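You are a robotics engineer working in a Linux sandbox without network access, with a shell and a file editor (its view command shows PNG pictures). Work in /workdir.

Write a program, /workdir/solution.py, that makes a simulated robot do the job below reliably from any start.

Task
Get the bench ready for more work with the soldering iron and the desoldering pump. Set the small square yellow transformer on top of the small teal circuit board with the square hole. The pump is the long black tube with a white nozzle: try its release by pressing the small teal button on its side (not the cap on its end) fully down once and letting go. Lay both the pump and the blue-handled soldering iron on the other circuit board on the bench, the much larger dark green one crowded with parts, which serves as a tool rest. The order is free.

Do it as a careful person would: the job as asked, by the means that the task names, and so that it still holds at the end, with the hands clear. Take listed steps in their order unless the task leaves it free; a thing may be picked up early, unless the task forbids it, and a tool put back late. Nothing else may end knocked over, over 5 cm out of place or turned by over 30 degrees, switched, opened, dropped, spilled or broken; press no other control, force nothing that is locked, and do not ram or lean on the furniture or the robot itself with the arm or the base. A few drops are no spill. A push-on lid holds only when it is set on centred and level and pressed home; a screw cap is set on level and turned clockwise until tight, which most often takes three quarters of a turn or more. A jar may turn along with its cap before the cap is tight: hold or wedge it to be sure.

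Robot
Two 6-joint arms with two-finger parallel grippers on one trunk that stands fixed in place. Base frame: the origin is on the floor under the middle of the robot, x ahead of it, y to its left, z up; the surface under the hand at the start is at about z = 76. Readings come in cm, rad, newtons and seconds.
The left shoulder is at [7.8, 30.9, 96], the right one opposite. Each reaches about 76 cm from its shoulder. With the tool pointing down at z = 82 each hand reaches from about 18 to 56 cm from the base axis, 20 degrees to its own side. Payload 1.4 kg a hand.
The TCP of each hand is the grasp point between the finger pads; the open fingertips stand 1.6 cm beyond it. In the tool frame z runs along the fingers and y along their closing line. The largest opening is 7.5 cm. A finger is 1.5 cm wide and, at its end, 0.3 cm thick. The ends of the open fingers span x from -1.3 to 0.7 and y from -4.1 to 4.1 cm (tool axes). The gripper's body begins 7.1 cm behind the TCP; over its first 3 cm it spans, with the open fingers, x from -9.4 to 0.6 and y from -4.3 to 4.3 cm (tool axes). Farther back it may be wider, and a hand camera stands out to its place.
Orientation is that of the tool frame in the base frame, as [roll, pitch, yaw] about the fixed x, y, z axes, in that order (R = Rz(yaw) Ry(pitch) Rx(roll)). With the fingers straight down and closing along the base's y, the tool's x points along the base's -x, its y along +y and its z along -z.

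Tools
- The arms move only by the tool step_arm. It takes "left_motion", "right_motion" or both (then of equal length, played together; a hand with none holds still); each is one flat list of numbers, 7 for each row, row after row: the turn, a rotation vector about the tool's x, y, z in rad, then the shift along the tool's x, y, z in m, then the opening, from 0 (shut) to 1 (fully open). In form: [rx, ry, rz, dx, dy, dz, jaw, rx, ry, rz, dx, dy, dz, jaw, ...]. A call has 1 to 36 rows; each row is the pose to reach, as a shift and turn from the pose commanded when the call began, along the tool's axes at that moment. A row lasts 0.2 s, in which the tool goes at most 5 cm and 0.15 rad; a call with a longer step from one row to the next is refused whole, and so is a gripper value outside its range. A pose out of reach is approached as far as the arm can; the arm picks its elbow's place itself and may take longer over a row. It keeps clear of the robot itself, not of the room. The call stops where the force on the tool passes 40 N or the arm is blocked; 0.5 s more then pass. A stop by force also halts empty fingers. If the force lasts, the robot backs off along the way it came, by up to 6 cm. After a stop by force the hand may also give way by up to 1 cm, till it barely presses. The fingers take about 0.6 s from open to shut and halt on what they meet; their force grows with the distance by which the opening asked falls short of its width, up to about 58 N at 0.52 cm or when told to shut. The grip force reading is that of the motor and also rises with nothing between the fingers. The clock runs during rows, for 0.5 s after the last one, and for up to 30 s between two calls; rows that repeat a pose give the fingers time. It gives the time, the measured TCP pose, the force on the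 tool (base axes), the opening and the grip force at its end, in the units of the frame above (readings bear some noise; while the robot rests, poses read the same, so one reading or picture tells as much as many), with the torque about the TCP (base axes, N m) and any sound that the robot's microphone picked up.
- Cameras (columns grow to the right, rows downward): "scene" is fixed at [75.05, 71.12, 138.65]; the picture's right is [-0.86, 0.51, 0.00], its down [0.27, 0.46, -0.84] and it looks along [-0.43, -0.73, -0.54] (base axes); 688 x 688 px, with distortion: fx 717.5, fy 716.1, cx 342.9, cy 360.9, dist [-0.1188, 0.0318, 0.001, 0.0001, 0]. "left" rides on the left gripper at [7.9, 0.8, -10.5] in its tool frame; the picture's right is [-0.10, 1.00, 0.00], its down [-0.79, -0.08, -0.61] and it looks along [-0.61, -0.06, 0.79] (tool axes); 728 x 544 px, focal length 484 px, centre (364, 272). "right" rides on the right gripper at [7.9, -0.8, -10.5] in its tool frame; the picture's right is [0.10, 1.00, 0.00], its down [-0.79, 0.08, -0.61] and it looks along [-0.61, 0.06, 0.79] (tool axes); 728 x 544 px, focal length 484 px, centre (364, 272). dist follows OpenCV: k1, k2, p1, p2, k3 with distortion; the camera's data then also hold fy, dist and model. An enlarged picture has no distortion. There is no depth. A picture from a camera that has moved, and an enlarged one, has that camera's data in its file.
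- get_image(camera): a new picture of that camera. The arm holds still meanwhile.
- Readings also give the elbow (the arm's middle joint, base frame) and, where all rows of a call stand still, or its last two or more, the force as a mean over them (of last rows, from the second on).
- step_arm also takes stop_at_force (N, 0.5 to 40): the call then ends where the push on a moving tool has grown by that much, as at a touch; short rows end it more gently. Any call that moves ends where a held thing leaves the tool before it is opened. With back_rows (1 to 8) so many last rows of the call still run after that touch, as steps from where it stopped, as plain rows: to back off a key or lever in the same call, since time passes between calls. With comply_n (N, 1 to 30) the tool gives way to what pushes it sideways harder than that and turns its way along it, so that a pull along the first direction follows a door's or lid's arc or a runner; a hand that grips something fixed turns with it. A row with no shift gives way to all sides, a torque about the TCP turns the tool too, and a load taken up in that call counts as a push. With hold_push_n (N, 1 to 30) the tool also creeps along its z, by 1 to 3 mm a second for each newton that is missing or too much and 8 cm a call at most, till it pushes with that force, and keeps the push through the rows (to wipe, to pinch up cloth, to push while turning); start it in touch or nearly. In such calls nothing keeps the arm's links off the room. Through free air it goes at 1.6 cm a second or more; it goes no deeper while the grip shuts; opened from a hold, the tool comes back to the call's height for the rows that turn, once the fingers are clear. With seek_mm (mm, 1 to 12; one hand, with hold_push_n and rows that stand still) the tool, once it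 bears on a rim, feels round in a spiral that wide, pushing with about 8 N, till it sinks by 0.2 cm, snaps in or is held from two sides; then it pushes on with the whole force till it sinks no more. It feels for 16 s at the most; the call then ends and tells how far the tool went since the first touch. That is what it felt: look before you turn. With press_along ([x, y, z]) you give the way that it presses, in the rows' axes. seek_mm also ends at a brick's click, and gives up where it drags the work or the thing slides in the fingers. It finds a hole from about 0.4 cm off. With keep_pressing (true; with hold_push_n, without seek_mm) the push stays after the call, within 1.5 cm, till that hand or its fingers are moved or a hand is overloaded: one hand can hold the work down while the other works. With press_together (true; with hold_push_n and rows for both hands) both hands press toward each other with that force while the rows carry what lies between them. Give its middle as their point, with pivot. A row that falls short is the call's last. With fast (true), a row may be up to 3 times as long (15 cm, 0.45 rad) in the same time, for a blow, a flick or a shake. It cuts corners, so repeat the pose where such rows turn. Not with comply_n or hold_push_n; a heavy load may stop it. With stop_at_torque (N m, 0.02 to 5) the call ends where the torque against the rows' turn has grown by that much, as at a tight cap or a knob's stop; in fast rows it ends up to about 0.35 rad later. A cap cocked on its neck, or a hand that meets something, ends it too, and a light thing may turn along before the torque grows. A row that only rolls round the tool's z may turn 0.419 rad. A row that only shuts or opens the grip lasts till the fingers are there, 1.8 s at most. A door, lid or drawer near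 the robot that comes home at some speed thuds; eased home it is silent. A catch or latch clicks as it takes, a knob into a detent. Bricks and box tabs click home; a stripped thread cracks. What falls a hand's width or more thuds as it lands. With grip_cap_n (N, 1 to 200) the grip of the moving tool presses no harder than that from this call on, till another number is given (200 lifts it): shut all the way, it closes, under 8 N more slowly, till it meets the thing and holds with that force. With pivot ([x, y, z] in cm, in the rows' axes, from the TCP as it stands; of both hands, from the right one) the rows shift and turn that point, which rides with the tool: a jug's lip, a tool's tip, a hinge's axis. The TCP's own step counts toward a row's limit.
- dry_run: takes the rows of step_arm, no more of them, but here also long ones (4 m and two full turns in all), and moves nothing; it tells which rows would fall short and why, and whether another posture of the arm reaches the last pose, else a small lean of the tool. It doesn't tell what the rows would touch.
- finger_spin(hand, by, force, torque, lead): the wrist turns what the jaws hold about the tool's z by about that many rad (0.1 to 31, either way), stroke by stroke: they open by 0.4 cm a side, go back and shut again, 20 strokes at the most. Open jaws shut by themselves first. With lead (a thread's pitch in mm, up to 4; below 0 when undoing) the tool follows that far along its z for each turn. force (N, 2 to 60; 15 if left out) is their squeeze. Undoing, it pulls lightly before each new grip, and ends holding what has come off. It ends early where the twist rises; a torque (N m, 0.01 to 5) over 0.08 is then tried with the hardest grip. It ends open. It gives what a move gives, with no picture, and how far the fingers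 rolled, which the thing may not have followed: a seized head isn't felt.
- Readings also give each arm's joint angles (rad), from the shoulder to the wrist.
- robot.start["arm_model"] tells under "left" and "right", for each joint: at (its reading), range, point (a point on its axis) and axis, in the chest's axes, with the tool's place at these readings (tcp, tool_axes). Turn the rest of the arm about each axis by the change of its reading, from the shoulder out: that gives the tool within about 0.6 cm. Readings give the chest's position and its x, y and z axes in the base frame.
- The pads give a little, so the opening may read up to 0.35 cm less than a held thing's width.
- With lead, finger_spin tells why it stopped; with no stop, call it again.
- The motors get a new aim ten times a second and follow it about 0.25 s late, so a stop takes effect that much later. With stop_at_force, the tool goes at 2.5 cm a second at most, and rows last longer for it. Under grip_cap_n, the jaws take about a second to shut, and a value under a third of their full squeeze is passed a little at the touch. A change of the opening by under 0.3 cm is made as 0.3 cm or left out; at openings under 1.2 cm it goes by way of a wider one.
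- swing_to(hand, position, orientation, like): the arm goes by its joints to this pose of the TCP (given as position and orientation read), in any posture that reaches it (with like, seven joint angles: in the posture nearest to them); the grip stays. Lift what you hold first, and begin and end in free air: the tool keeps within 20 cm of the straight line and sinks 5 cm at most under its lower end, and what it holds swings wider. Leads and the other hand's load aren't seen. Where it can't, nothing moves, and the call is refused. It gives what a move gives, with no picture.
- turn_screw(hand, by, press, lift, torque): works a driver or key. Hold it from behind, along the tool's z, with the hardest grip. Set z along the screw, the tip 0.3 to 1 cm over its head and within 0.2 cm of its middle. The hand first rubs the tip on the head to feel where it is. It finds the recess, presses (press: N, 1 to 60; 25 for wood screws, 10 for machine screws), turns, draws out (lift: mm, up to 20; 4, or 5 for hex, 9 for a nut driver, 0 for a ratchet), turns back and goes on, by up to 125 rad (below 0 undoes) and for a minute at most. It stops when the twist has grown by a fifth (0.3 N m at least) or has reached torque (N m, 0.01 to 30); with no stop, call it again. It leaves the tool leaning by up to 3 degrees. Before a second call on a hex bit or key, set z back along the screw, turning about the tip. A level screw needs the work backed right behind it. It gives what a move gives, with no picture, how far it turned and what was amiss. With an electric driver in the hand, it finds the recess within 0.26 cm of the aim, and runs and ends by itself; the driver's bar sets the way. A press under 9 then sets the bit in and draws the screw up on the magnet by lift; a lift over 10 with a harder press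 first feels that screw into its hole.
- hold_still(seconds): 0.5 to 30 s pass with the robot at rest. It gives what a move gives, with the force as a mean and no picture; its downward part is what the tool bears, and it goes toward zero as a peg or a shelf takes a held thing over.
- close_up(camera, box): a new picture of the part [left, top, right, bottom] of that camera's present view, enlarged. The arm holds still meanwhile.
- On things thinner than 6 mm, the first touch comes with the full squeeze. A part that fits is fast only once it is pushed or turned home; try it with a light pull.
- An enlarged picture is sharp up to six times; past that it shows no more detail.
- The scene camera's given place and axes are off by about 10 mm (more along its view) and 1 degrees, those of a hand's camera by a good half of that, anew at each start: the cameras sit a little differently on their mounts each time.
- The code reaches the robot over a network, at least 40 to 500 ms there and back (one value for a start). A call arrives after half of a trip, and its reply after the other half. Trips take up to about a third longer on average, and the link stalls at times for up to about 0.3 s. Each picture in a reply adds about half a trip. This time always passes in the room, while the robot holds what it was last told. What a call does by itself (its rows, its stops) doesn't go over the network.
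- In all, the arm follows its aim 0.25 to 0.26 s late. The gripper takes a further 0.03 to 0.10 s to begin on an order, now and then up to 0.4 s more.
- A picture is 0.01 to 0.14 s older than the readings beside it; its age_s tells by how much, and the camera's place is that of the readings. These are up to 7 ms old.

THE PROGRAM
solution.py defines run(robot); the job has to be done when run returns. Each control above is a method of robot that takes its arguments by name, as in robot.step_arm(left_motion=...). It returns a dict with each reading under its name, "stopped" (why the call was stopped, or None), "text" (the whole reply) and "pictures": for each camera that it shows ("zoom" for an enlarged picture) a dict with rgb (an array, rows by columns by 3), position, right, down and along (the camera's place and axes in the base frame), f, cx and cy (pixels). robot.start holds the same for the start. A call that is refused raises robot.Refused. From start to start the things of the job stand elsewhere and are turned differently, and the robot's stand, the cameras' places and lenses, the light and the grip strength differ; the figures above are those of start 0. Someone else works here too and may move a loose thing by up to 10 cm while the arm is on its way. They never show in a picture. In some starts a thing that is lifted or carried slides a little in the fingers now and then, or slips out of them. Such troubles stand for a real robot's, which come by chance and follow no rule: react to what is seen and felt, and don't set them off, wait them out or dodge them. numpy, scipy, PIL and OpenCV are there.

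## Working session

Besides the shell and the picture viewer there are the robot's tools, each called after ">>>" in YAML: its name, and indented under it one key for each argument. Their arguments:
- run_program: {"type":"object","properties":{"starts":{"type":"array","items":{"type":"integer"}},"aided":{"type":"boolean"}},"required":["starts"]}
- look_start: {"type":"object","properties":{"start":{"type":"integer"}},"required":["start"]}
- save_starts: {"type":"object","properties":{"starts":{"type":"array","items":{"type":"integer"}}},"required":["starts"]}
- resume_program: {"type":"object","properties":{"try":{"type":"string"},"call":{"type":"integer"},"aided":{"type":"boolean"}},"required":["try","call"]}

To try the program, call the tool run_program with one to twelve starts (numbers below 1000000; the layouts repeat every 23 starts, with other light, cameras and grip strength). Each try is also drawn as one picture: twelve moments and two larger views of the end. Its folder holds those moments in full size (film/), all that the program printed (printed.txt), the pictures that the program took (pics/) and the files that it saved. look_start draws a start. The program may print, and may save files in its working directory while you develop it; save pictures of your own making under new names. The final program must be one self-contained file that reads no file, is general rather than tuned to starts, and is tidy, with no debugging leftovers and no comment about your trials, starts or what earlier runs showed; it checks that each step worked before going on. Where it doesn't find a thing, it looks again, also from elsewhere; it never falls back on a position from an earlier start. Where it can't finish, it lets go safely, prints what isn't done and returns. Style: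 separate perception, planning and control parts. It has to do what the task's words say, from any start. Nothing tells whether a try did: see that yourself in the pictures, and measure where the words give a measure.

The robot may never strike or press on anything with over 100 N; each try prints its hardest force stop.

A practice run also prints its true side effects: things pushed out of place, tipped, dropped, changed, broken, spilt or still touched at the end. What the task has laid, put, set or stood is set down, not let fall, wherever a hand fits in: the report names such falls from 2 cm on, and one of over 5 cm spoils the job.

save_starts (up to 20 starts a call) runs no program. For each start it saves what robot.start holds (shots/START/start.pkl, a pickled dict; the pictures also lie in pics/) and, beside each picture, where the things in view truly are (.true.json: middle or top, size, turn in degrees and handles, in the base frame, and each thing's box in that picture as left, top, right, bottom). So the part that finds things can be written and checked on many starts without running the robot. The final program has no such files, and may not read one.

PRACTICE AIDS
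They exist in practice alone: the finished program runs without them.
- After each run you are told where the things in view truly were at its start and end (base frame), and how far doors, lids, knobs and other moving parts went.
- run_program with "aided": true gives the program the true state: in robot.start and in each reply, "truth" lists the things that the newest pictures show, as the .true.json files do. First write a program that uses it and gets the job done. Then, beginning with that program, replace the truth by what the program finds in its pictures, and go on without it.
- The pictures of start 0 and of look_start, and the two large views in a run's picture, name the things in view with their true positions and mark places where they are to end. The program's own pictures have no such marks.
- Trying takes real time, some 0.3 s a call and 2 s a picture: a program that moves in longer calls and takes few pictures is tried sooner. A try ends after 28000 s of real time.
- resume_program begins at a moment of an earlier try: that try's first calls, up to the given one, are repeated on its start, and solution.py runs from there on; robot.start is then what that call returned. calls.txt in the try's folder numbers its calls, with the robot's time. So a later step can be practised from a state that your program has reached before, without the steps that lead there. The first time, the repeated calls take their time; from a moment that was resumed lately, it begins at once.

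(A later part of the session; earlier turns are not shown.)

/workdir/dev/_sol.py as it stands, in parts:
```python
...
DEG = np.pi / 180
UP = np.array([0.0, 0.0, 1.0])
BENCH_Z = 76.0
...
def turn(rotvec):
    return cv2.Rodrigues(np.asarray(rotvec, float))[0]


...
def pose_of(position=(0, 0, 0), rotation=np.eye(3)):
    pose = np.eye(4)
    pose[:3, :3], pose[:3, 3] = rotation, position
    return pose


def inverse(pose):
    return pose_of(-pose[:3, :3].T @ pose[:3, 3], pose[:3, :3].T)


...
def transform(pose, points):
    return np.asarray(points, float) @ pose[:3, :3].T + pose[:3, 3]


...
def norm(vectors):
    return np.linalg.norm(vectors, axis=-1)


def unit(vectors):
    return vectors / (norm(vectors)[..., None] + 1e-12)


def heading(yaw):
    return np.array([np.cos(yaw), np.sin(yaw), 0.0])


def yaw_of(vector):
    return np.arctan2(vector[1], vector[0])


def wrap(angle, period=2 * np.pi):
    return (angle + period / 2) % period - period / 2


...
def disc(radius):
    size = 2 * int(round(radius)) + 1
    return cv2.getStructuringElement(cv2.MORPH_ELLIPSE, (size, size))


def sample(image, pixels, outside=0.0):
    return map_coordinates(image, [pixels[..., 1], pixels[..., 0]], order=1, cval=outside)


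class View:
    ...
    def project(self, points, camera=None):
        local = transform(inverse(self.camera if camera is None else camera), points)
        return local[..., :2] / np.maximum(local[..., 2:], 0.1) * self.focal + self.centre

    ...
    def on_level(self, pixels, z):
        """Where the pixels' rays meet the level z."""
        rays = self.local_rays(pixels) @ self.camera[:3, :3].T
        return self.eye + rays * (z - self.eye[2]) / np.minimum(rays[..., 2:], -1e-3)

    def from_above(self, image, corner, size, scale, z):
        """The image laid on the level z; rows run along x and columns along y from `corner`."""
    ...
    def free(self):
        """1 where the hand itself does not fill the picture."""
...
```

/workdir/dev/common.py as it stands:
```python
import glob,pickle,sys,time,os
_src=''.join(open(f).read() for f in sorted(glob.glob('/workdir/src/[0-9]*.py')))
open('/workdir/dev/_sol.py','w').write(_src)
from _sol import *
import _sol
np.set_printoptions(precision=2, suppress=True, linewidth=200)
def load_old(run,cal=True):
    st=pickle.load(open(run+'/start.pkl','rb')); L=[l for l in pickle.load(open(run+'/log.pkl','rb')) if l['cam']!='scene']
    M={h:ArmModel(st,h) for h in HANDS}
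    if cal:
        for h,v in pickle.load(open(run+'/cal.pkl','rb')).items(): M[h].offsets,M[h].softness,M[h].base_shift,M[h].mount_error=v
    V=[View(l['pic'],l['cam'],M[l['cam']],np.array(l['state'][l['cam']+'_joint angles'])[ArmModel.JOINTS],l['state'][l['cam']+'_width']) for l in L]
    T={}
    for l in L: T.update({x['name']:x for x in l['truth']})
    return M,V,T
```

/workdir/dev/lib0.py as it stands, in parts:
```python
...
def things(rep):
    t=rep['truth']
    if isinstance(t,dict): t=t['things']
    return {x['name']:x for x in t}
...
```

View /workdir/dev/m.jpg

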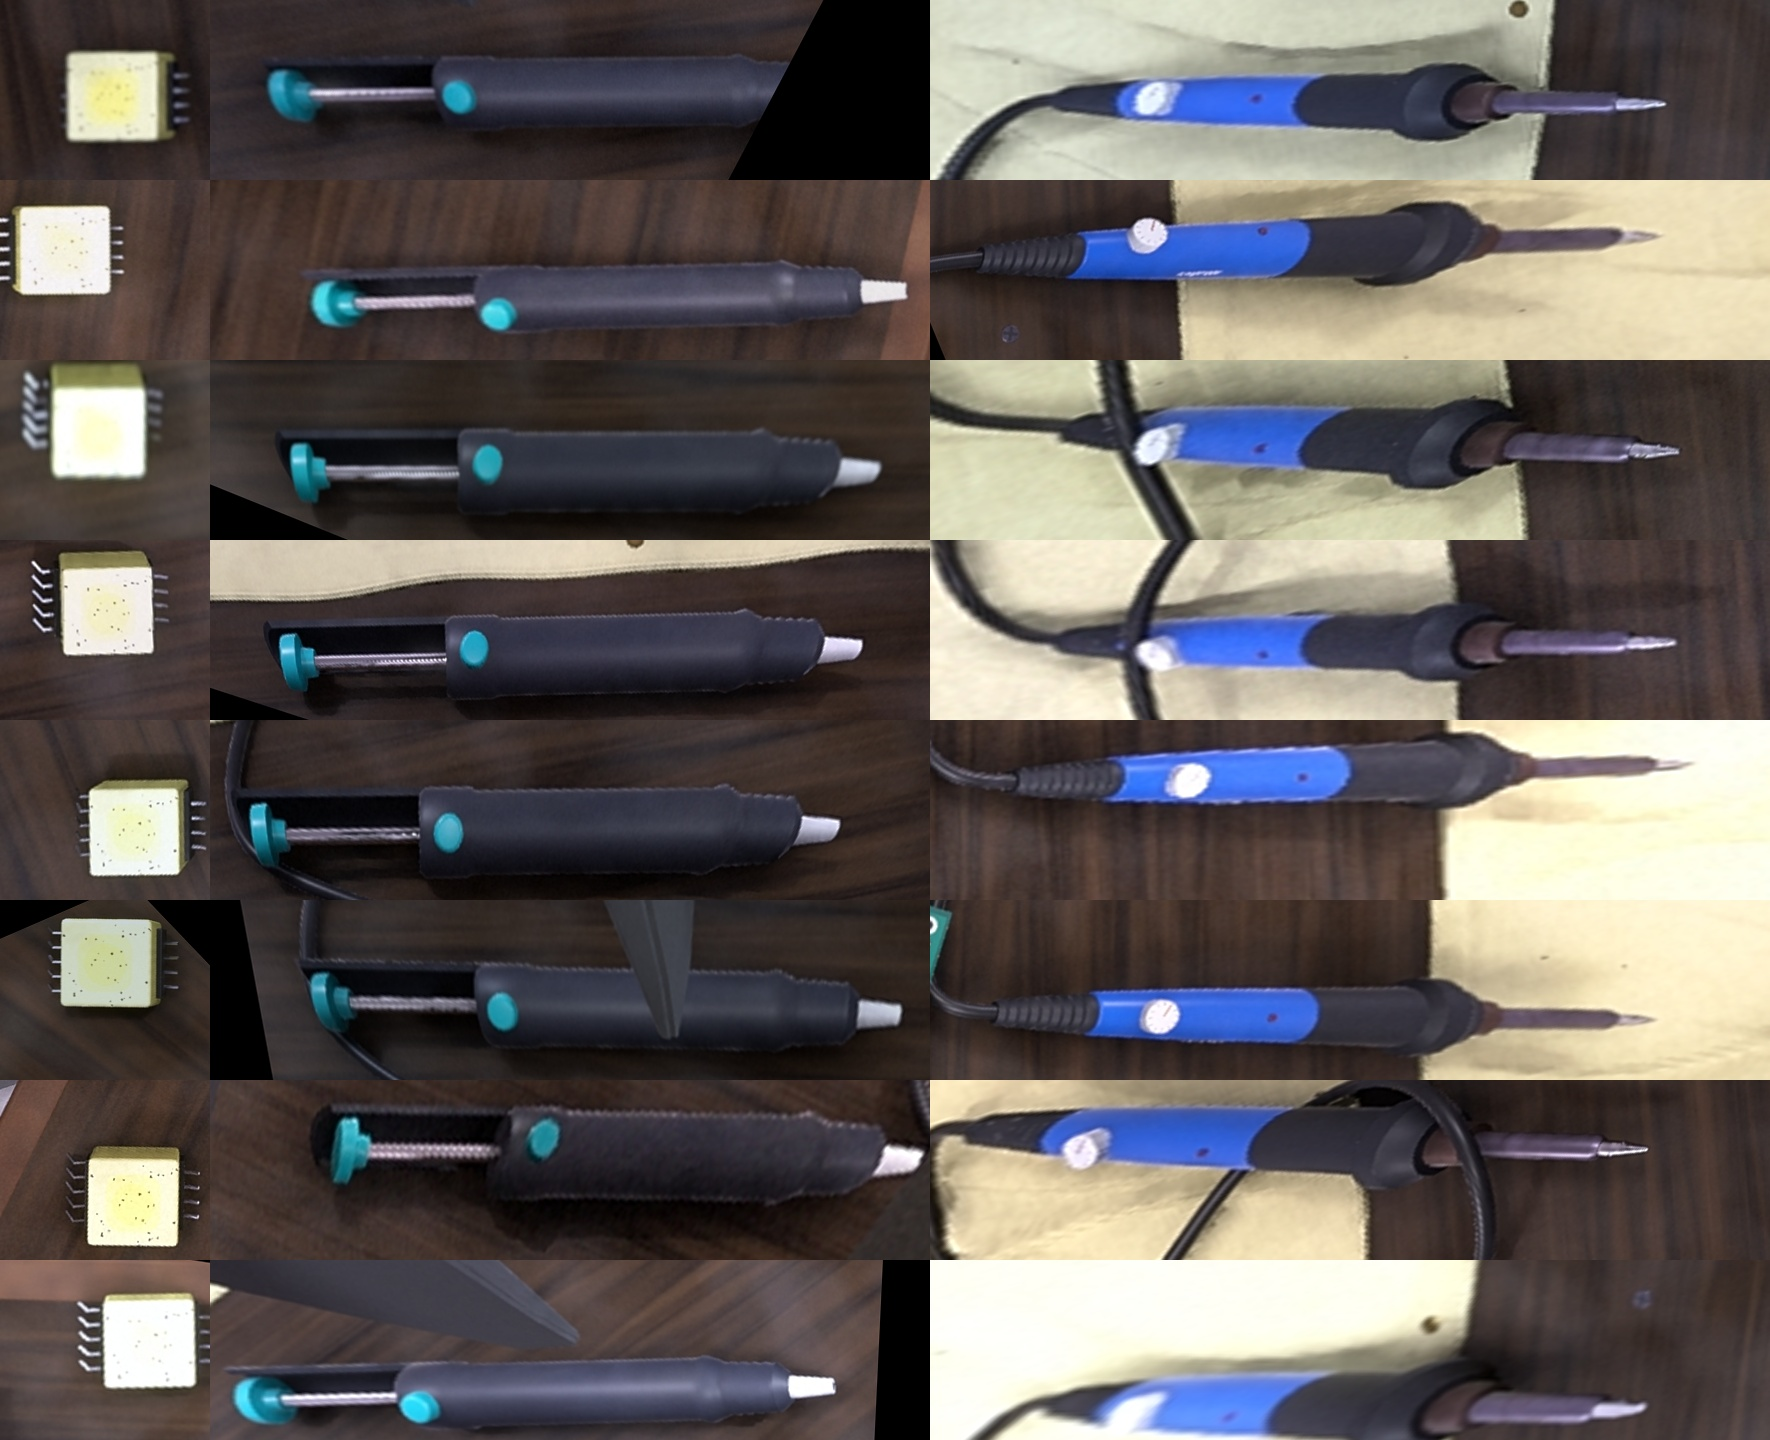

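```bash
cd /workdir/src && cat > 30_find.py <<'E'
# ----------------------------------------------------------------------------------------------
# Perception: the things. A thing's pose has its x axis along its length.
# ----------------------------------------------------------------------------------------------

IRON, PUMP, TRANSFORMER = "soldering iron", "desoldering pump", "transformer"
GREEN_BOARD, TEAL_BOARD = "green board", "teal board"
SIZE = {IRON: np.array([21.8, 2.6, 2.2]), PUMP: np.array([20.0, 2.2, 2.2]),
        TRANSFORMER: np.array([3.0, 2.9, 1.3]), GREEN_BOARD: np.array([21.0, 17.0, 1.5]),
        TEAL_BOARD: np.array([11.5, 10.0, 1.7])}
HOLE_MIDDLE, HOLE_SIZE = np.array([-1.6, 2.0, 0.0]), np.array([2.8, 3.6])
# The pump's x points to its nozzle and its z along the button; the iron's x points to its tip.
CAP, BUTTON, NOZZLE = np.array([-9.0, 0, 0]), np.array([-2.92, 0, 1.3]), np.array([9.25, 0, 0])
PUMP_MARKS = [(CAP, "teal", 0.6, 2.6), (BUTTON, "teal", 0.1, 1.3), (NOZZLE, "white", 0.25, 2.0)]
HANDLE_RINGS = [(-7.9, 0.68), (-5.0, 0.85), (-1.1, 0.92)]
WHEEL = np.array([-6.0, 0, 0.7])
CORNERS = np.array(list(itertools.product((-0.5, 0.5), repeat=3)))


@dataclass
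class Blob:
    middle: np.ndarray
    area: float
    outline: np.ndarray
    cut: np.ndarray


class Colours:
    """A view's colour masks and their blobs."""

    def __init__(self, view):
        self.view, self.found = view, {}
        red, green, blue = cv2.GaussianBlur(view.rgb.astype(np.float32), (0, 0), 0.9).transpose(2, 0, 1)
        top, bottom = np.maximum.reduce([red, green, blue]), np.minimum.reduce([red, green, blue])
        self.grey = (red + green + blue) / 3
        greenish = (green > 1.22 * red + 4) & (blue < 1.3 * green) & (blue > 0.65 * green)
        self.masks = {
            "greenish": greenish,
            "teal": greenish & (green - red > 55) & (green > 1.7 * red),
            "bright board": (green > 105) & (green > 0.93 * red) & (blue > 0.75 * green) & (blue < 1.25 * green),
            "white": (bottom > 115) & (bottom > 0.75 * top),
            "blue": (blue > 1.35 * green) & (blue > 1.6 * red) & (blue > 75),
            "yellow": (red > 0.8 * green) & (green > 0.8 * red)
                      & ((green > 165) | ((green > 1.25 * blue + 8) & (green > 60))),
            "dark": (top < 135) & (top - bottom < 40),
        }

    def share(self, colour, points):
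        """The share of the visible points that have this colour, or nan."""
        pixels = self.view.project(points)
        visible = sample(self.view.free, pixels) > 0
        if visible.sum() < 3:
            return np.nan
        return sample(self.masks[colour].astype(np.float32), pixels[visible]).mean()

    def blobs(self, colour, close=0, open_=1):
        if (colour, close, open_) not in self.found:
            mask = self.masks[colour].astype(np.uint8)
            mask = cv2.morphologyEx(mask, cv2.MORPH_CLOSE, disc(close))
            mask = cv2.morphologyEx(mask, cv2.MORPH_OPEN, disc(open_)) & self.view.free
            inner = cv2.erode(self.view.free, disc(2), borderValue=0)
            blobs = []
            for contour in cv2.findContours(mask, cv2.RETR_LIST, cv2.CHAIN_APPROX_NONE)[0]:
                moments, outline = cv2.moments(contour), contour[:, 0]
                if moments["m00"] > 8 and cv2.contourArea(contour, True) < 0:
                    middle = np.array([moments["m10"], moments["m01"]]) / moments["m00"]
                    cut = inner[outline[:, 1], outline[:, 0]] == 0
                    blobs.append(Blob(middle, moments["m00"] + len(outline) / 2, outline.astype(float), cut))
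            self.found[colour, close, open_] = blobs
        return self.found[colour, close, open_]

    def pixel_size(self, point):
        return max(transform(inverse(self.view.camera), point)[2], 1.0) / self.view.focal

    def sized(self, blobs, z, least, most):
        """The blobs that would be of this area (cm2) on the level z, with their places there."""
        places = [self.view.on_level(blob.middle, z) for blob in blobs]
        return [(blob, place) for blob, place in zip(blobs, places)
                if least < blob.area * self.pixel_size(place) ** 2 < most and norm(place - self.view.eye) < 55]


def level_pose(position, yaw):
    return pose_of(position, turn([0, 0, yaw]))


def nudged(pose, change):
    """The pose shifted along the base's axes, turned about z, tipped, and rolled about its length."""
    across = unit(np.cross(UP, pose[:3, 0]))
    rotation = turn(UP * change[3]) @ turn(across * change[4]) @ pose[:3, :3] @ turn([change[5], 0, 0])
    return pose_of(pose[:3, 3] + change[:3], rotation)


def refine(guess, spread, misses):
    """The pose near `guess` that makes `misses` least; `spread` tells how far it may be off."""
    fit = least_squares(lambda change: np.r_[misses(nudged(guess, change * spread)), change],
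                        np.zeros(6), loss="soft_l1", diff_step=None, max_nfev=30)
    return nudged(guess, fit.x * spread)


def mean_share(sights, colour, points, unseen):
    shares = [share for share in (sight.share(colour, points) for sight in sights) if not np.isnan(share)]
    return np.mean(shares) if shares else unseen


def along(pose, start, end, across=0.0):
    return transform(pose, np.linspace([start, across, 0], [end, across, 0], 12))


def outline_misses(sight, blobs, points):
    """How far (cm) the points' outline lies from that of the blobs, in each of 16 directions."""
    outline, cut = np.vstack([b.outline for b in blobs]), np.concatenate([b.cut for b in blobs])
    slant = yaw_of(np.linalg.svd(outline - outline.mean(axis=0), full_matrices=False)[2][0])
    directions = np.array([heading(slant + k * np.pi / 8)[:2] for k in range(16)]).T
    extents = outline @ directions
    misses = (sight.view.project(points) @ directions).max(axis=0) - extents.max(axis=0) - 0.5
    hidden = (cut[:, None] & (extents > extents.max(axis=0) - 2)).any(axis=0)
    return np.where(hidden, np.minimum(misses, 0), misses) * sight.pixel_size(points.mean(axis=0))


def best_of(candidates, least):
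    score, pose = max(candidates, key=lambda candidate: candidate[0], default=(-np.inf, None))
    return pose if score >= least else None


def distinct(poses, distance=1.0, angle=0.3):
    kept = []
    for pose in poses:
        if all(norm(pose[:3, 3] - other[:3, 3]) > distance or norm(pose[:3, 0] - other[:3, 0]) > angle
               for other in kept):
            kept.append(pose)
    return kept


def pump_marks(sights, pose, gate):
    """The blobs that show the cap, the button and the nozzle of a pump near this pose."""
    marks = []
    for sight, (index, (spot, colour, least, most)) in itertools.product(sights, enumerate(PUMP_MARKS)):
        point = transform(pose, spot * [1, 1, 0 if gate > 1 else 1])
        size, pixel = sight.pixel_size(point), sight.view.project(point)
        blobs = [b for b in sight.blobs(colour) if least < b.area * size ** 2 < most and b.cut.mean() < 0.1]
        blob = min(blobs, key=lambda b: norm(b.middle - pixel), default=None)
        if blob and norm(blob.middle - pixel) * size < gate:
            marks.append((index, sight, blob.middle, size))
    return marks


def fit_pump(sights, guess, spread, gates=(1.9, 0.4)):
    """The pump's pose near a guess, and the marks that bear it out."""
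    pose, marks = guess, []
    for gate in gates:
        marks = pump_marks(sights, pose, gate)
        if not marks:
            break

        def misses(pose):
            return np.concatenate([(sight.view.project(transform(pose, PUMP_MARKS[index][0])) - pixel) * size / 0.06
                                   for index, sight, pixel, size in marks])
        pose = refine(guess, spread, misses)
    return pose, pump_marks(sights, pose, 0.3) if marks else []


def find_pump(sights, floor):
    guesses, z = [], floor + SIZE[PUMP][2] / 2
    for sight in sights:
        seen = [[place for _, place in sight.sized(sight.blobs(colour), z + 0.8 * spot[2], least, most)]
                for spot, colour, least, most in PUMP_MARKS]
        for i, j in itertools.combinations(range(3), 2):
            start, end = PUMP_MARKS[i][0][0], PUMP_MARKS[j][0][0]
            for a, b in itertools.product(seen[i], seen[j]):
                if abs(norm(b[:2] - a[:2]) - (end - start)) < 0.8 + 0.06 * (end - start):
                    yaw = yaw_of(b - a)
                    guess = level_pose(np.r_[a[:2], z] - start * heading(yaw), yaw)
                    if not sight.share("dark", along(guess, -1.5, 7)) < 0.6:
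                        guesses.append(guess)
    candidates = []
    for guess in distinct(guesses, 0.7, 0.07):
        pose, marks = fit_pump(sights, guess, np.array([3, 3, 0.5, 0.5, 0.03, 1.5]))
        kinds = {mark[0] for mark in marks}
        flat = level_pose(pose[:3, 3], yaw_of(pose[:3, 0]))
        tube = np.vstack([along(flat, -1.5, 6.5, across) for across in (-0.5, 0.5)])
        black = mean_share(sights, "dark", tube, 0.0) - mean_share(sights, "greenish", tube, 0.0)
        if len(kinds) >= 2 and black > 0.6:
            candidates.append((len(kinds) + len(marks) / len(sights) + 4 * black, pose))
    return best_of(candidates, 7.2)


def handle_points(pose, eye):
    """The part of the blue handle's surface that faces a camera at `eye`."""
    towards = transform(inverse(pose), eye)
    angles = np.arctan2(towards[2], towards[1]) + np.linspace(-1.5, 1.5, 13)
    return transform(pose, [[x, r * np.cos(a), r * np.sin(a)] for x, r in HANDLE_RINGS for a in angles])


def handle_blobs(sight, pose, gate):
    """The blue blobs that lie along the handle of an iron near this pose."""
    axis = along(pose, HANDLE_RINGS[0][0], HANDLE_RINGS[-1][0])
    size, pixels = sight.pixel_size(axis[6]), sight.view.project(axis)
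    blobs = [b for b in sight.blobs("blue", close=2) if norm(pixels - b.middle).min() * size < gate]
    return blobs if sum(b.area for b in blobs) * size ** 2 > 2.5 else []


def fit_iron(sights, guess, spread):
    """The iron's pose near a guess, the views that show its handle, and how well it fits (cm)."""
    shown = [(sight, blobs) for sight in sights for blobs in [handle_blobs(sight, guess, 1.0)] if blobs]
    if not shown:
        return guess, [], np.inf

    def misses(pose):
        return np.concatenate([outline_misses(s, blobs, handle_points(pose, s.view.eye)) for s, blobs in shown]) / 0.1
    pose = refine(guess, spread, misses)
    return pose, [sight for sight, _ in shown], 0.1 * np.mean(np.minimum(abs(misses(pose)), 6))


def find_iron(sights, floor):
    guesses, z = [], floor + SIZE[IRON][2] / 2
    middle = (HANDLE_RINGS[0][0] + HANDLE_RINGS[-1][0]) / 2
    for sight in sights:
        for blob, _ in sight.sized(sight.blobs("blue", close=2), z, 3.5, 22):
            outline = sight.view.on_level(blob.outline, z)[:, :2].astype(np.float32)
            centre, sides, degrees = cv2.minAreaRect(outline)
            if 4 < max(sides) < 11 and 1.2 < min(sides) < 4.5:
                for yaw in degrees * DEG + (sides[1] > sides[0]) * np.pi / 2 + np.array([0, np.pi]):
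                    guesses.append(level_pose(np.r_[centre, z] - middle * heading(yaw), yaw))
    candidates = []
    for guess in distinct(guesses, 1.5):
        pose, shown, miss = fit_iron(sights, nudged(guess, [0, 0, 0, 0, -0.05, 0]), np.array([2, 2, 0.4, 0.3, 0.02, 1e-3]))
        if miss < 0.25:
            grip = np.vstack([along(pose, 0, 3.5, across) for across in (-0.7, 0.7)])
            wheel = transform(pose, WHEEL + CORNERS * [0.5, 1.0, 0.1])
            opposite = wheel + 2 * (middle - WHEEL[0]) * pose[:3, 0]
            pointing = mean_share(shown, "blue", opposite, 0.5) - mean_share(shown, "blue", wheel, 0.5)
            black = mean_share(shown, "dark", grip, 0.7)
            candidates.append((len(shown) / len(sights) + pointing + 2 * black - 5 * miss, pose))
    return best_of(candidates, 1.2)


def transformer_blobs(sight):
    return sight.blobs("yellow", close=1, open_=5)


def fit_transformer(sights, guess, spread, gate=1.5):
    """The transformer's pose near a guess, the views that show it, and how well it fits (cm)."""
    shown = []
    for sight in sights:
        size, pixel = sight.pixel_size(guess[:3, 3]), sight.view.project(guess[:3, 3])
        shown += [(sight, [b]) for b in transformer_blobs(sight)
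                  if norm(b.middle - pixel) * size < gate and 4 < b.area * size ** 2 < 20]
    if not shown:
        return guess, [], np.inf

    def misses(pose):
        corners = transform(pose, CORNERS * (SIZE[TRANSFORMER] - 0.1))
        return np.concatenate([outline_misses(sight, blobs, corners) for sight, blobs in shown]) / 0.08
    pose = refine(guess, spread, misses)
    return pose, [sight for sight, _ in shown], 0.08 * np.mean(abs(misses(pose)))


def pin_contrast(sights, pose):
    """How striped the picture is beyond the two ends of the transformer, where its pins would be."""
    contrasts = [0.0]
    for sight, end in itertools.product(sights, (-1, 1)):
        spots = [[[end * x, y, -0.1] for y in np.linspace(-1.1, 1.1, 34)] for x in np.linspace(1.7, 2.5, 7)]
        pixels = sight.view.project(transform(pose, spots))
        body = cv2.convexHull(sight.view.project(transform(pose, CORNERS * SIZE[TRANSFORMER])).astype(np.float32))
        clear = [cv2.pointPolygonTest(body, tuple(line[17]), True) < -1 for line in pixels]
        grey = np.log(sample(sight.grey, pixels) + 20)[clear & (sample(sight.view.free, pixels) > 0).all(axis=1)]
        if len(grey):
            ripple = abs(2 * grey[:, 4:-4] - grey[:, :-8] - grey[:, 8:])
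            contrasts.append(np.median(ripple, axis=1).max())
    return max(contrasts)


def find_transformer(sights, floor):
    guesses, z = [], floor + SIZE[TRANSFORMER][2] / 2
    for sight in sights:
        for blob, place in sight.sized(transformer_blobs(sight), z, 6.5, 18):
            if blob.cut.mean() < 0.15:
                guesses.append(min((level_pose(place, yaw) for yaw in np.arange(0, 90, 10) * DEG), key=lambda pose: np.std(
                    outline_misses(sight, [blob], transform(pose, CORNERS * SIZE[TRANSFORMER])))))
    candidates = []
    for guess in distinct(guesses, 1.0, 2.0):
        pose, shown, miss = fit_transformer(sights, guess, np.array([1, 1, 0.4, 0.3, 1e-3, 1e-3]))
        if miss < 0.2:
            pose = max(pose, pose @ level_pose((0, 0, 0), np.pi / 2), key=lambda turned: pin_contrast(shown, turned))
            candidates.append((len(shown) / len(sights) - 4 * miss, pose))
    return best_of(candidates, -np.inf)


def find_board(sights, name):
    """Slides the board's rectangle over a top view in which board counts 1 and bench -1."""
    scale, corner, span = 2.5, np.array([8.0, -65.0]), (70, 130)
    z = BENCH_Z + (SIZE[name][2] if name == TEAL_BOARD else 0.2)
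    layers = 0
    for sight in sights:
        masks = np.dstack([sight.masks["greenish"], sight.masks["bright board"], sight.masks["teal"], sight.view.free])
        masks = cv2.blur((masks * sight.view.free[..., None]).astype(np.float32), (5, 5))
        layers = layers + sight.view.from_above(masks, corner, span, scale, z)
    seen = (layers[..., 3] > 0.9).astype(np.float32)
    greenish, bright, teal = (layers[..., :3] / np.maximum(layers[..., 3:], 0.9)).transpose(2, 0, 1)
    near_green = cv2.dilate((greenish > 0.5).astype(np.uint8), disc(3 * scale))
    board = cv2.morphologyEx(np.maximum(np.minimum(1.5 * greenish, 1), bright * near_green), cv2.MORPH_CLOSE, disc(2))
    vivid = cv2.morphologyEx(np.maximum(bright * near_green, teal), cv2.MORPH_OPEN, disc(4))
    own = np.maximum(bright * near_green, teal) if name == TEAL_BOARD else board - 0.7 * vivid
    inside, outside = ((2 * layer - 1).astype(np.float32) * seen for layer in (own, np.maximum(own, board * (name == TEAL_BOARD))))
    steps = np.arange(-40, 41) / scale
    grid = np.stack(np.meshgrid(steps, steps, indexing="ij"), axis=-1)
    candidates = []
    for yaw in np.arange(0, 180, 2) * DEG:
        beyond = (abs(grid @ turn([0, 0, yaw])[:2, :2]) - SIZE[name][:2] / 2).max(axis=-1)
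        body = np.clip(0.5 - beyond * scale, 0, 1)
        rim = np.clip(0.5 - (beyond - 1.5) * scale, 0, 1) - body
        filled = cv2.filter2D(inside, -1, body / body.sum(), borderType=cv2.BORDER_CONSTANT)
        score = filled - 0.6 * cv2.filter2D(outside, -1, rim / rim.sum(), borderType=cv2.BORDER_CONSTANT)
        cell = np.unravel_index(score.argmax(), score.shape)
        position = np.r_[corner + np.array(cell) / scale, BENCH_Z + SIZE[name][2] / 2]
        candidates.append((score[cell], level_pose(position, yaw)))
    pose = best_of(candidates, 0.6)
    if pose is not None and name == TEAL_BOARD:
        hole = HOLE_MIDDLE + CORNERS * [1.2, 1.8, 0] + [0, 0, SIZE[name][2] / 2]
        pose = max(pose, pose @ level_pose((0, 0, 0), np.pi),
                   key=lambda turned: mean_share(sights, "dark", transform(turned, hole), 0.3))
    return pose


def find(name, sights, floor=BENCH_Z):
    """The thing's pose as these views show it, or None; `floor` is about what it lies on."""
    if name in (GREEN_BOARD, TEAL_BOARD):
        return find_board(sights, name)
    return {IRON: find_iron, PUMP: find_pump, TRANSFORMER: find_transformer}[name](sights, floor)


E
cd ../dev && cat >> common.py <<'E'
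NAMES={IRON:'soldering iron',PUMP:'desoldering pump',TRANSFORMER:'small transformer',GREEN_BOARD:'wide green scrap board',TEAL_BOARD:'power circuit board'}
SC=[]
_bo=_sol.best_of
def _best(c,l):
    SC[:]=sorted([round(float(x[0]),2) for x in c])[::-1][:3]; return _bo(c,l)
_sol.best_of=_best
def err(name,p,T):
    t=T[NAMES[name]]
    return np.r_[p[:3,3]-t['centre'],wrap(yaw_of(p[:3,0])-t['yaw']*DEG,np.pi if name in(GREEN_BOARD,TRANSFORMER) else 2*np.pi)/DEG]
E
cat > t.py <<'E'
from common import *
for s in sys.argv[1:]:
    M,V,T=load_old(f'../runs/005_start{s}')
    S=[Colours(v) for v in V]
    for name in NAMES:
        t=time.time(); p=find(name,S); dt=time.time()-t; sc=list(SC)
        if p is None: print(s,name,'NONE',sc); continue
        E=[];bad=[]
        for i,x in enumerate(S):
            q=find(name,[x])
            if q is not None:
                e=err(name,q,T)-err(name,p,T); e[3]=wrap(e[3],360)
                if norm(e[:2])>1.2 or abs(e[3])>10: bad.append((i,round(norm(e[:2])),round(e[3]),SC[0]))
                else: E.append(e)
        print(s,name[:8],err(name,p,T),sc[:2],f'{dt:.1f}s',len(E),abs(np.array(E)).max(0),'BAD' if bad else '',*bad, (p[:3,2]+T['pump release button']['axis']) if name==PUMP else '')
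E
export OMP_NUM_THREADS=1 OPENBLAS_NUM_THREADS=1; python3 t.py 2 3 4 8 > a.txt 2>&1 & sleep 2; python3 t.py 10 16 18 24 > b.txt 2>&1; wait; cat a.txt b.txt
```

```text
2 solderin [ 0.37  0.35 -0.05 -0.45] [2.21, 1.41] 1.9s 7 [0.87 0.34 0.47 1.64] BAD (2, 45, 25, 2.35) (5, 29, -72, 2.4) (6, 29, -80, 1.82) (7, 25, -100, 1.69) (8, 33, 69, 1.93) 
2 desolder [-0.22  0.21  0.16  0.03] [8.02, 8.02] 1.3s 3 [0.91 0.09 0.26 7.86] BAD (4, 2, 1, 9.83) (17, 12, 177, 8.0) [-0.01 -0.   -0.01]
2 transfor [-0.21  0.2   0.12 -0.  ] [0.18, -0.47] 0.7s 6 [1.08 0.56 1.78 3.35] BAD (10, 6, 64, 0.55) 
Traceback (most recent call last):
  File "/workdir/dev/t.py", line 15, in <module>
    print(s,name[:8],err(name,p,T),sc[:2],f'{dt:.1f}s',len(E),abs(np.array(E)).max(0),'BAD' if bad else '',*bad, (p[:3,2]+T['pump release button']['axis']) if name==PUMP else '')
                                                              ~~~~~~~~~~~~~~~~~~~~^^^
ValueError: zero-size array to reduction operation maximum which has no identity
10 solderin [0.06 1.34 0.06 1.61] [2.76, 2.55] 0.5s 6 [0.24 0.49 0.25 5.74]  
10 desolder [-0.5   1.24  0.14  0.38] [7.67, 7.67] 2.2s 3 [0.75 0.57 0.34 2.97] BAD (1, 19, 78, 9.69) (2, 1, 8, 8.0) (9, 12, -158, 8.0) (10, 15, 112, 8.0) [-0.03 -0.   -0.03]
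10 transfor [-0.63  1.03  0.09  0.47] [0.2, -0.31] 0.3s 10 [1.08 0.54 1.53 6.45]  
10 green bo [ 0.4   1.1  -0.05  2.  ] [0.93, 0.93] 0.9s 2 [0. 0. 0. 2.]  
10 teal boa [-0.4   0.9  -0.05  1.  ] [1.19, 1.18] 0.7s 6 [0.4 0.4 0.  2. ]  
16 solderin [-0.79 -0.92 -0.03 -0.39] [2.82, 2.82] 2.2s 10 [0.72 0.56 0.41 3.9 ] BAD (7, 27, -176, 2.2) (8, 9, -174, 2.6) 
16 desolder [-0.64 -0.91  0.14 -1.43] [8.02, 8.02] 7.7s 4 [0.52 0.34 0.25 2.75] BAD (7, 28, -42, 7.7) (9, 17, 138, 8.0) (12, 6, -3, 8.0) (13, 21, 93, 7.45) (14, 12, -170, 8.0) (15, 1, -9, 8.0) [-0.01  0.02 -0.02]
16 transfor [-0.78 -0.53  0.18 -0.23] [0.21] 0.3s 3 [0.33 0.08 0.66 1.23] BAD (17, 2, 2, 0.71) 
16 green bo [-1.3  -0.6  -0.05  0.  ] [1.15, 1.15] 0.8s 5 [0.4 0.8 0.  4. ]  
16 teal boa [-0.8  -0.5  -0.05 -1.  ] [1.15, 1.14] 0.7s 3 [0.  0.4 0.  0. ]  
18 solderin [ 1.43 -1.19  0.14 -2.81] [2.21, 0.48] 0.6s 6 [0.97 0.5  0.45 5.32]  
18 desolder [ 1.17 -1.05  0.1  -1.38] [8.16, 8.16] 3.4s 5 [0.48 0.26 0.53 6.53] BAD (0, 16, 75, 8.0) (5, 28, 25, 7.32) (9, 2, -13, 8.0) (11, 7, -22, 8.0) (12, 7, -21, 8.0) (14, 9, 67, 7.83) [-0.02  0.01 -0.01]
18 transfor [ 1.29 -0.51  0.11 -1.3 ] [0.23] 0.5s 6 [0.29 0.13 0.56 3.55] BAD (4, 26, 51, 0.38) (13, 19, 83, 0.47) 
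18 green bo [ 0.1  -0.7  -0.05 -2.  ] [0.61, 0.61] 0.8s 1 [0.4 0.4 0.  2. ]  
18 teal boa [ 0.5  -0.7  -0.05  0.  ] [1.08, 1.08] 0.9s 8 [0.4 0.4 0.  2. ]  
24 solderin [0.35 2.05 0.23 2.76] [2.39, 1.67] 1.9s 4 [1.02 0.46 0.83 1.98] BAD (2, 1, 0, 3.29) (3, 22, 80, 2.15) (5, 17, -87, 2.36) (6, 16, -95, 2.19) (9, 16, -95, 2.43) (13, 16, -88, 2.72) 
24 desolder [-0.67  1.72  0.27  1.49] [7.69, 7.69] 13.0s 2 [0.68 0.37 0.65 5.67] BAD (0, 32, 177, 8.0) (1, 32, 172, 8.0) (3, 36, -150, 7.57) (4, 3, 2, 9.27) (5, 33, -178, 8.0) [-0.03 -0.   -0.01]
24 transfor [-0.34  1.37  0.28  1.57] [-0.05] 0.5s 4 [0.28 0.63 0.93 3.16] BAD (2, 26, 16, 0.71) (4, 21, -72, 0.22) 
24 green bo [ 0.7   1.6  -0.05  2.  ] [1.15, 1.14] 0.8s 5 [0.8 0.4 0.  2. ] BAD (7, 4, 0, 0.63) 
24 teal boa [ 0.    1.5  -0.05  3.  ] [1.28, 1.28] 0.7s 5 [0.4 0.4 0.  2. ] BAD (3, 1, 88, 0.89) (4, 1, 88, 0.88) (12, 1, 88, 0.94) 
```

```bash
cd /workdir && ls -la . src dev && cat src/10_head.py
```

```text
.:
total 40
drwxr-xr-x  8 agent agent 4096 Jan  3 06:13 .
drwxr-xr-x 22 root  root  4096 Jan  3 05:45 ..
drwxr-xr-x  2 agent agent 4096 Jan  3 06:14 dev
drwxr-xr-x  2 agent agent 4096 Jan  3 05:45 pics
drwxr-xr-x 14 agent agent 4096 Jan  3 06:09 runs
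drwxr-xr-x 42 agent agent 4096 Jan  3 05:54 shots
-rw-r--r--  1 agent agent 4351 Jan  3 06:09 solution.py
drwxr-xr-x  2 agent agent 4096 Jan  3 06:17 src
drwxr-xr-x  3 agent agent 4096 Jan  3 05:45 start0

dev:
total 2192
drwxr-xr-x 2 agent agent   4096 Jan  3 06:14 .
drwxr-xr-x 8 agent agent   4096 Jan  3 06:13 ..
-rw-r--r-- 1 agent agent  35117 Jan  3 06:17 _sol.py
-rw-r--r-- 1 agent agent   1064 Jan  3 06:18 a.txt
-rw-r--r-- 1 agent agent   2375 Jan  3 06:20 b.txt
-rw-r--r-- 1 agent agent   5467 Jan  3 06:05 ba.py
-rw-r--r-- 1 agent agent   2307 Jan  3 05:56 base.py
-rw-r--r-- 1 agent agent    639 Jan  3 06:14 cal.py
-rw-r--r-- 1 agent agent    186 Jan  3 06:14 calall.sh
-rw-r--r-- 1 agent agent   1285 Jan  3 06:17 common.py
-rw-r--r-- 1 agent agent   1259 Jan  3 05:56 e1.py
-rw-r--r-- 1 agent agent    955 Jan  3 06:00 e2.py
-rw-r--r-- 1 agent agent    743 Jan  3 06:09 e3.py
-rw-r--r-- 1 agent agent   3379 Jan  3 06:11 fing.py
-rw-r--r-- 1 agent agent   2041 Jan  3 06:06 fit.py
-rw-r--r-- 1 agent agent   1301 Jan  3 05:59 kin.py
-rw-r--r-- 1 agent agent   3608 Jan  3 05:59 lib0.py
-rw-r--r-- 1 agent agent 487304 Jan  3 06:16 m.jpg
-rw-r--r-- 1 agent agent 771598 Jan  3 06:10 m.png
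-rw-r--r-- 1 agent agent 614449 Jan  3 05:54 m0.jpg
-rw-r--r-- 1 agent agent 245103 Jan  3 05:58 m1.jpg
-rw-r--r-- 1 agent agent    627 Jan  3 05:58 mont.py
-rw-r--r-- 1 agent agent    883 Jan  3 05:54 summ.py
-rw-r--r-- 1 agent agent    767 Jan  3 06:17 t.py

src:
total 48
drwxr-xr-x 2 agent agent  4096 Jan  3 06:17 .
drwxr-xr-x 8 agent agent  4096 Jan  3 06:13 ..
-rw-r--r-- 1 agent agent  6577 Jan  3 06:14 10_head.py
-rw-r--r-- 1 agent agent 11276 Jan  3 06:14 20_camera.py
-rw-r--r-- 1 agent agent 17264 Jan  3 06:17 30_find.py
"""Tidies a soldering bench with two arms.

The hand cameras first calibrate the arms against the bench top. Then the iron is laid on the
green board, the pump's release is squeezed by one hand while the other holds the tube, the pump
is laid beside the iron, and the transformer is set on the teal board. Every step is looked at
again before the next one. Lengths are in cm, angles in rad, poses are 4 x 4 matrices.
"""
import itertools
from dataclasses import dataclass, replace
from functools import cached_property

import cv2
import numpy as np
from scipy.ndimage import map_coordinates
from scipy.optimize import least_squares
from scipy.spatial.transform import Rotation

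HANDS = ("left", "right")
SIDE = {"left": 1, "right": -1}
OTHER = {"left": "right", "right": "left"}
DEG = np.pi / 180
UP = np.array([0.0, 0.0, 1.0])
BENCH_Z = 76.0
FULL_OPENING = 7.5
FINGER_REACH = 1.6


class StepFailed(Exception):
    """A step did not work as planned; it may be tried again."""


# ----------------------------------------------------------------------------------------------
# Geometry and kinematics
# ----------------------------------------------------------------------------------------------

def turn(rotvec):
    return cv2.Rodrigues(np.asarray(rotvec, float))[0]


def turn_vector(rotation):
    return Rotation.from_matrix(rotation).as_rotvec()


def pose_of(position=(0, 0, 0), rotation=np.eye(3)):
    pose = np.eye(4)
    pose[:3, :3], pose[:3, 3] = rotation, position
    return pose


def inverse(pose):
    return pose_of(-pose[:3, :3].T @ pose[:3, 3], pose[:3, :3].T)


def moved(pose, shift):
    """The pose shifted along the base's axes."""
    return pose_of(pose[:3, 3] + shift, pose[:3, :3])


def transform(pose, points):
    return np.asarray(points, float) @ pose[:3, :3].T + pose[:3, 3]


def between(a, b, share):
    rotvec = turn_vector(a[:3, :3].T @ b[:3, :3])
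    return pose_of(a[:3, 3] + share * (b[:3, 3] - a[:3, 3]), a[:3, :3] @ turn(share * rotvec))


def separation(a, b):
    """Distance and angle between two poses."""
    return norm(a[:3, 3] - b[:3, 3]), norm(turn_vector(a[:3, :3].T @ b[:3, :3]))


def norm(vectors):
    return np.linalg.norm(vectors, axis=-1)


def unit(vectors):
    return vectors / (norm(vectors)[..., None] + 1e-12)


def heading(yaw):
    return np.array([np.cos(yaw), np.sin(yaw), 0.0])


def yaw_of(vector):
    return np.arctan2(vector[1], vector[0])


def wrap(angle, period=2 * np.pi):
    return (angle + period / 2) % period - period / 2


def tool_pose(position, yaw=0.0, pitch=0.0, roll=0.0):
    """Fingers down and camera facing `yaw`; they lean ahead by `pitch` and left by `roll`."""
    rotation = turn([0, 0, yaw]) @ turn([roll, 0, 0]) @ turn([0, -pitch, 0])
    return pose_of(position, rotation @ np.diag([-1.0, 1.0, -1.0]))


class ArmModel:
    """One arm's kinematics, with the errors of its readings and of its camera's mount."""

    JOINTS = [0, 1, 3, 4, 5, 6]
    LINK_WEIGHTS = np.array([0.0, 10.0, 9.0, 5.0, 0.0, 10.0])
    LIMIT_MARGIN = 0.05
    ELBOW_RANGE = (0.3, 2.75)

    def __init__(self, start, hand):
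        model = start["arm_model"][hand]
        chest = pose_of(start["chest position"], np.array(start["chest axes"]).T)
        self.home = np.array(model["at"])[self.JOINTS]
        self.points = transform(chest, model["point"])[self.JOINTS]
        self.axes = unit(np.array(model["axis"])[self.JOINTS] @ chest[:3, :3].T)
        self.tool = chest @ pose_of(model["tcp"], np.array(model["tool_axes"]).T)
        self.tool[:3, :3] = turn(turn_vector(self.tool[:3, :3]))
        limits = np.array(model["range"])[self.JOINTS] + [self.LIMIT_MARGIN, -self.LIMIT_MARGIN]
        limits[2] = self.ELBOW_RANGE
        self.low, self.high = limits.T
        self.offsets = np.zeros(6)
        self.softness = np.zeros(6)
        self.base_shift = np.zeros(3)
        self.mount_error = np.eye(4)

    def chain(self, angles):
        """The tool's pose, and a point on each joint's axis and its direction."""
        rotation, shift, points, axes = np.eye(3), np.zeros(3), [], []
        for point, axis, change in zip(self.points, self.axes, angles - self.home):
            points.append(rotation @ point + shift)
            axes.append(rotation @ axis)
            rotation = rotation @ turn(axis * change)
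            shift = points[-1] - rotation @ point
        return pose_of(shift, rotation) @ self.tool, np.array(points), np.array(axes)

    def gravity_torques(self, angles):
        tool, points, axes = self.chain(angles)
        middles = (points + np.vstack([points[1:], points[5] + 6 * tool[:3, 2]])) / 2
        levers = [self.LINK_WEIGHTS[j:] @ (middles[j:] - points[j]) / 100 for j in range(6)]
        return np.sum(np.cross(levers, -UP) * axes, axis=1)

    def angle_errors(self, angles):
        return self.offsets + self.softness * self.gravity_torques(angles)

    def read_pose(self, angles):
        return self.chain(angles)[0]

    def true_pose(self, angles):
        return moved(self.read_pose(angles + self.angle_errors(angles)), self.base_shift)

    def bearing(self, position):
        """The direction from the shoulder to a place."""
        return yaw_of(position - self.points[0])

    def solve(self, pose, seed=None):
        """The joint readings at which the tool truly has this pose, or None."""
        angles = self.home.copy() if seed is None else seed.copy()
        if seed is None:
            angles[0] += self.axes[0, 2] * (self.bearing(pose[:3, 3]) - self.bearing(self.points[3]))
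        goal = moved(pose, -self.base_shift)
        for _ in range(2):
            errors, last = self.angle_errors(angles), np.inf
            for step in itertools.count():
                tool, points, axes = self.chain(angles + errors)
                miss = np.r_[(goal[:3, 3] - tool[:3, 3]) / 20, turn_vector(goal[:3, :3] @ tool[:3, :3].T)]
                if norm(miss) < 5e-4:
                    break
                if step > 30 or (step > 5 and norm(miss) > 0.95 * last):
                    return None
                last = norm(miss)
                jacobian = np.vstack([np.cross(axes, tool[:3, 3] - points).T / 20, axes.T])
                change = np.linalg.solve(jacobian.T @ jacobian + 1e-3 * np.eye(6), jacobian.T @ miss)
                angles = np.clip(angles + change / max(1.0, abs(change).max() / 0.6), self.low, self.high)
        return angles

    def slack(self, angles):
        """How far the nearest joint is from its end."""
        return min((angles - self.low).min(), (self.high - angles).min())
```

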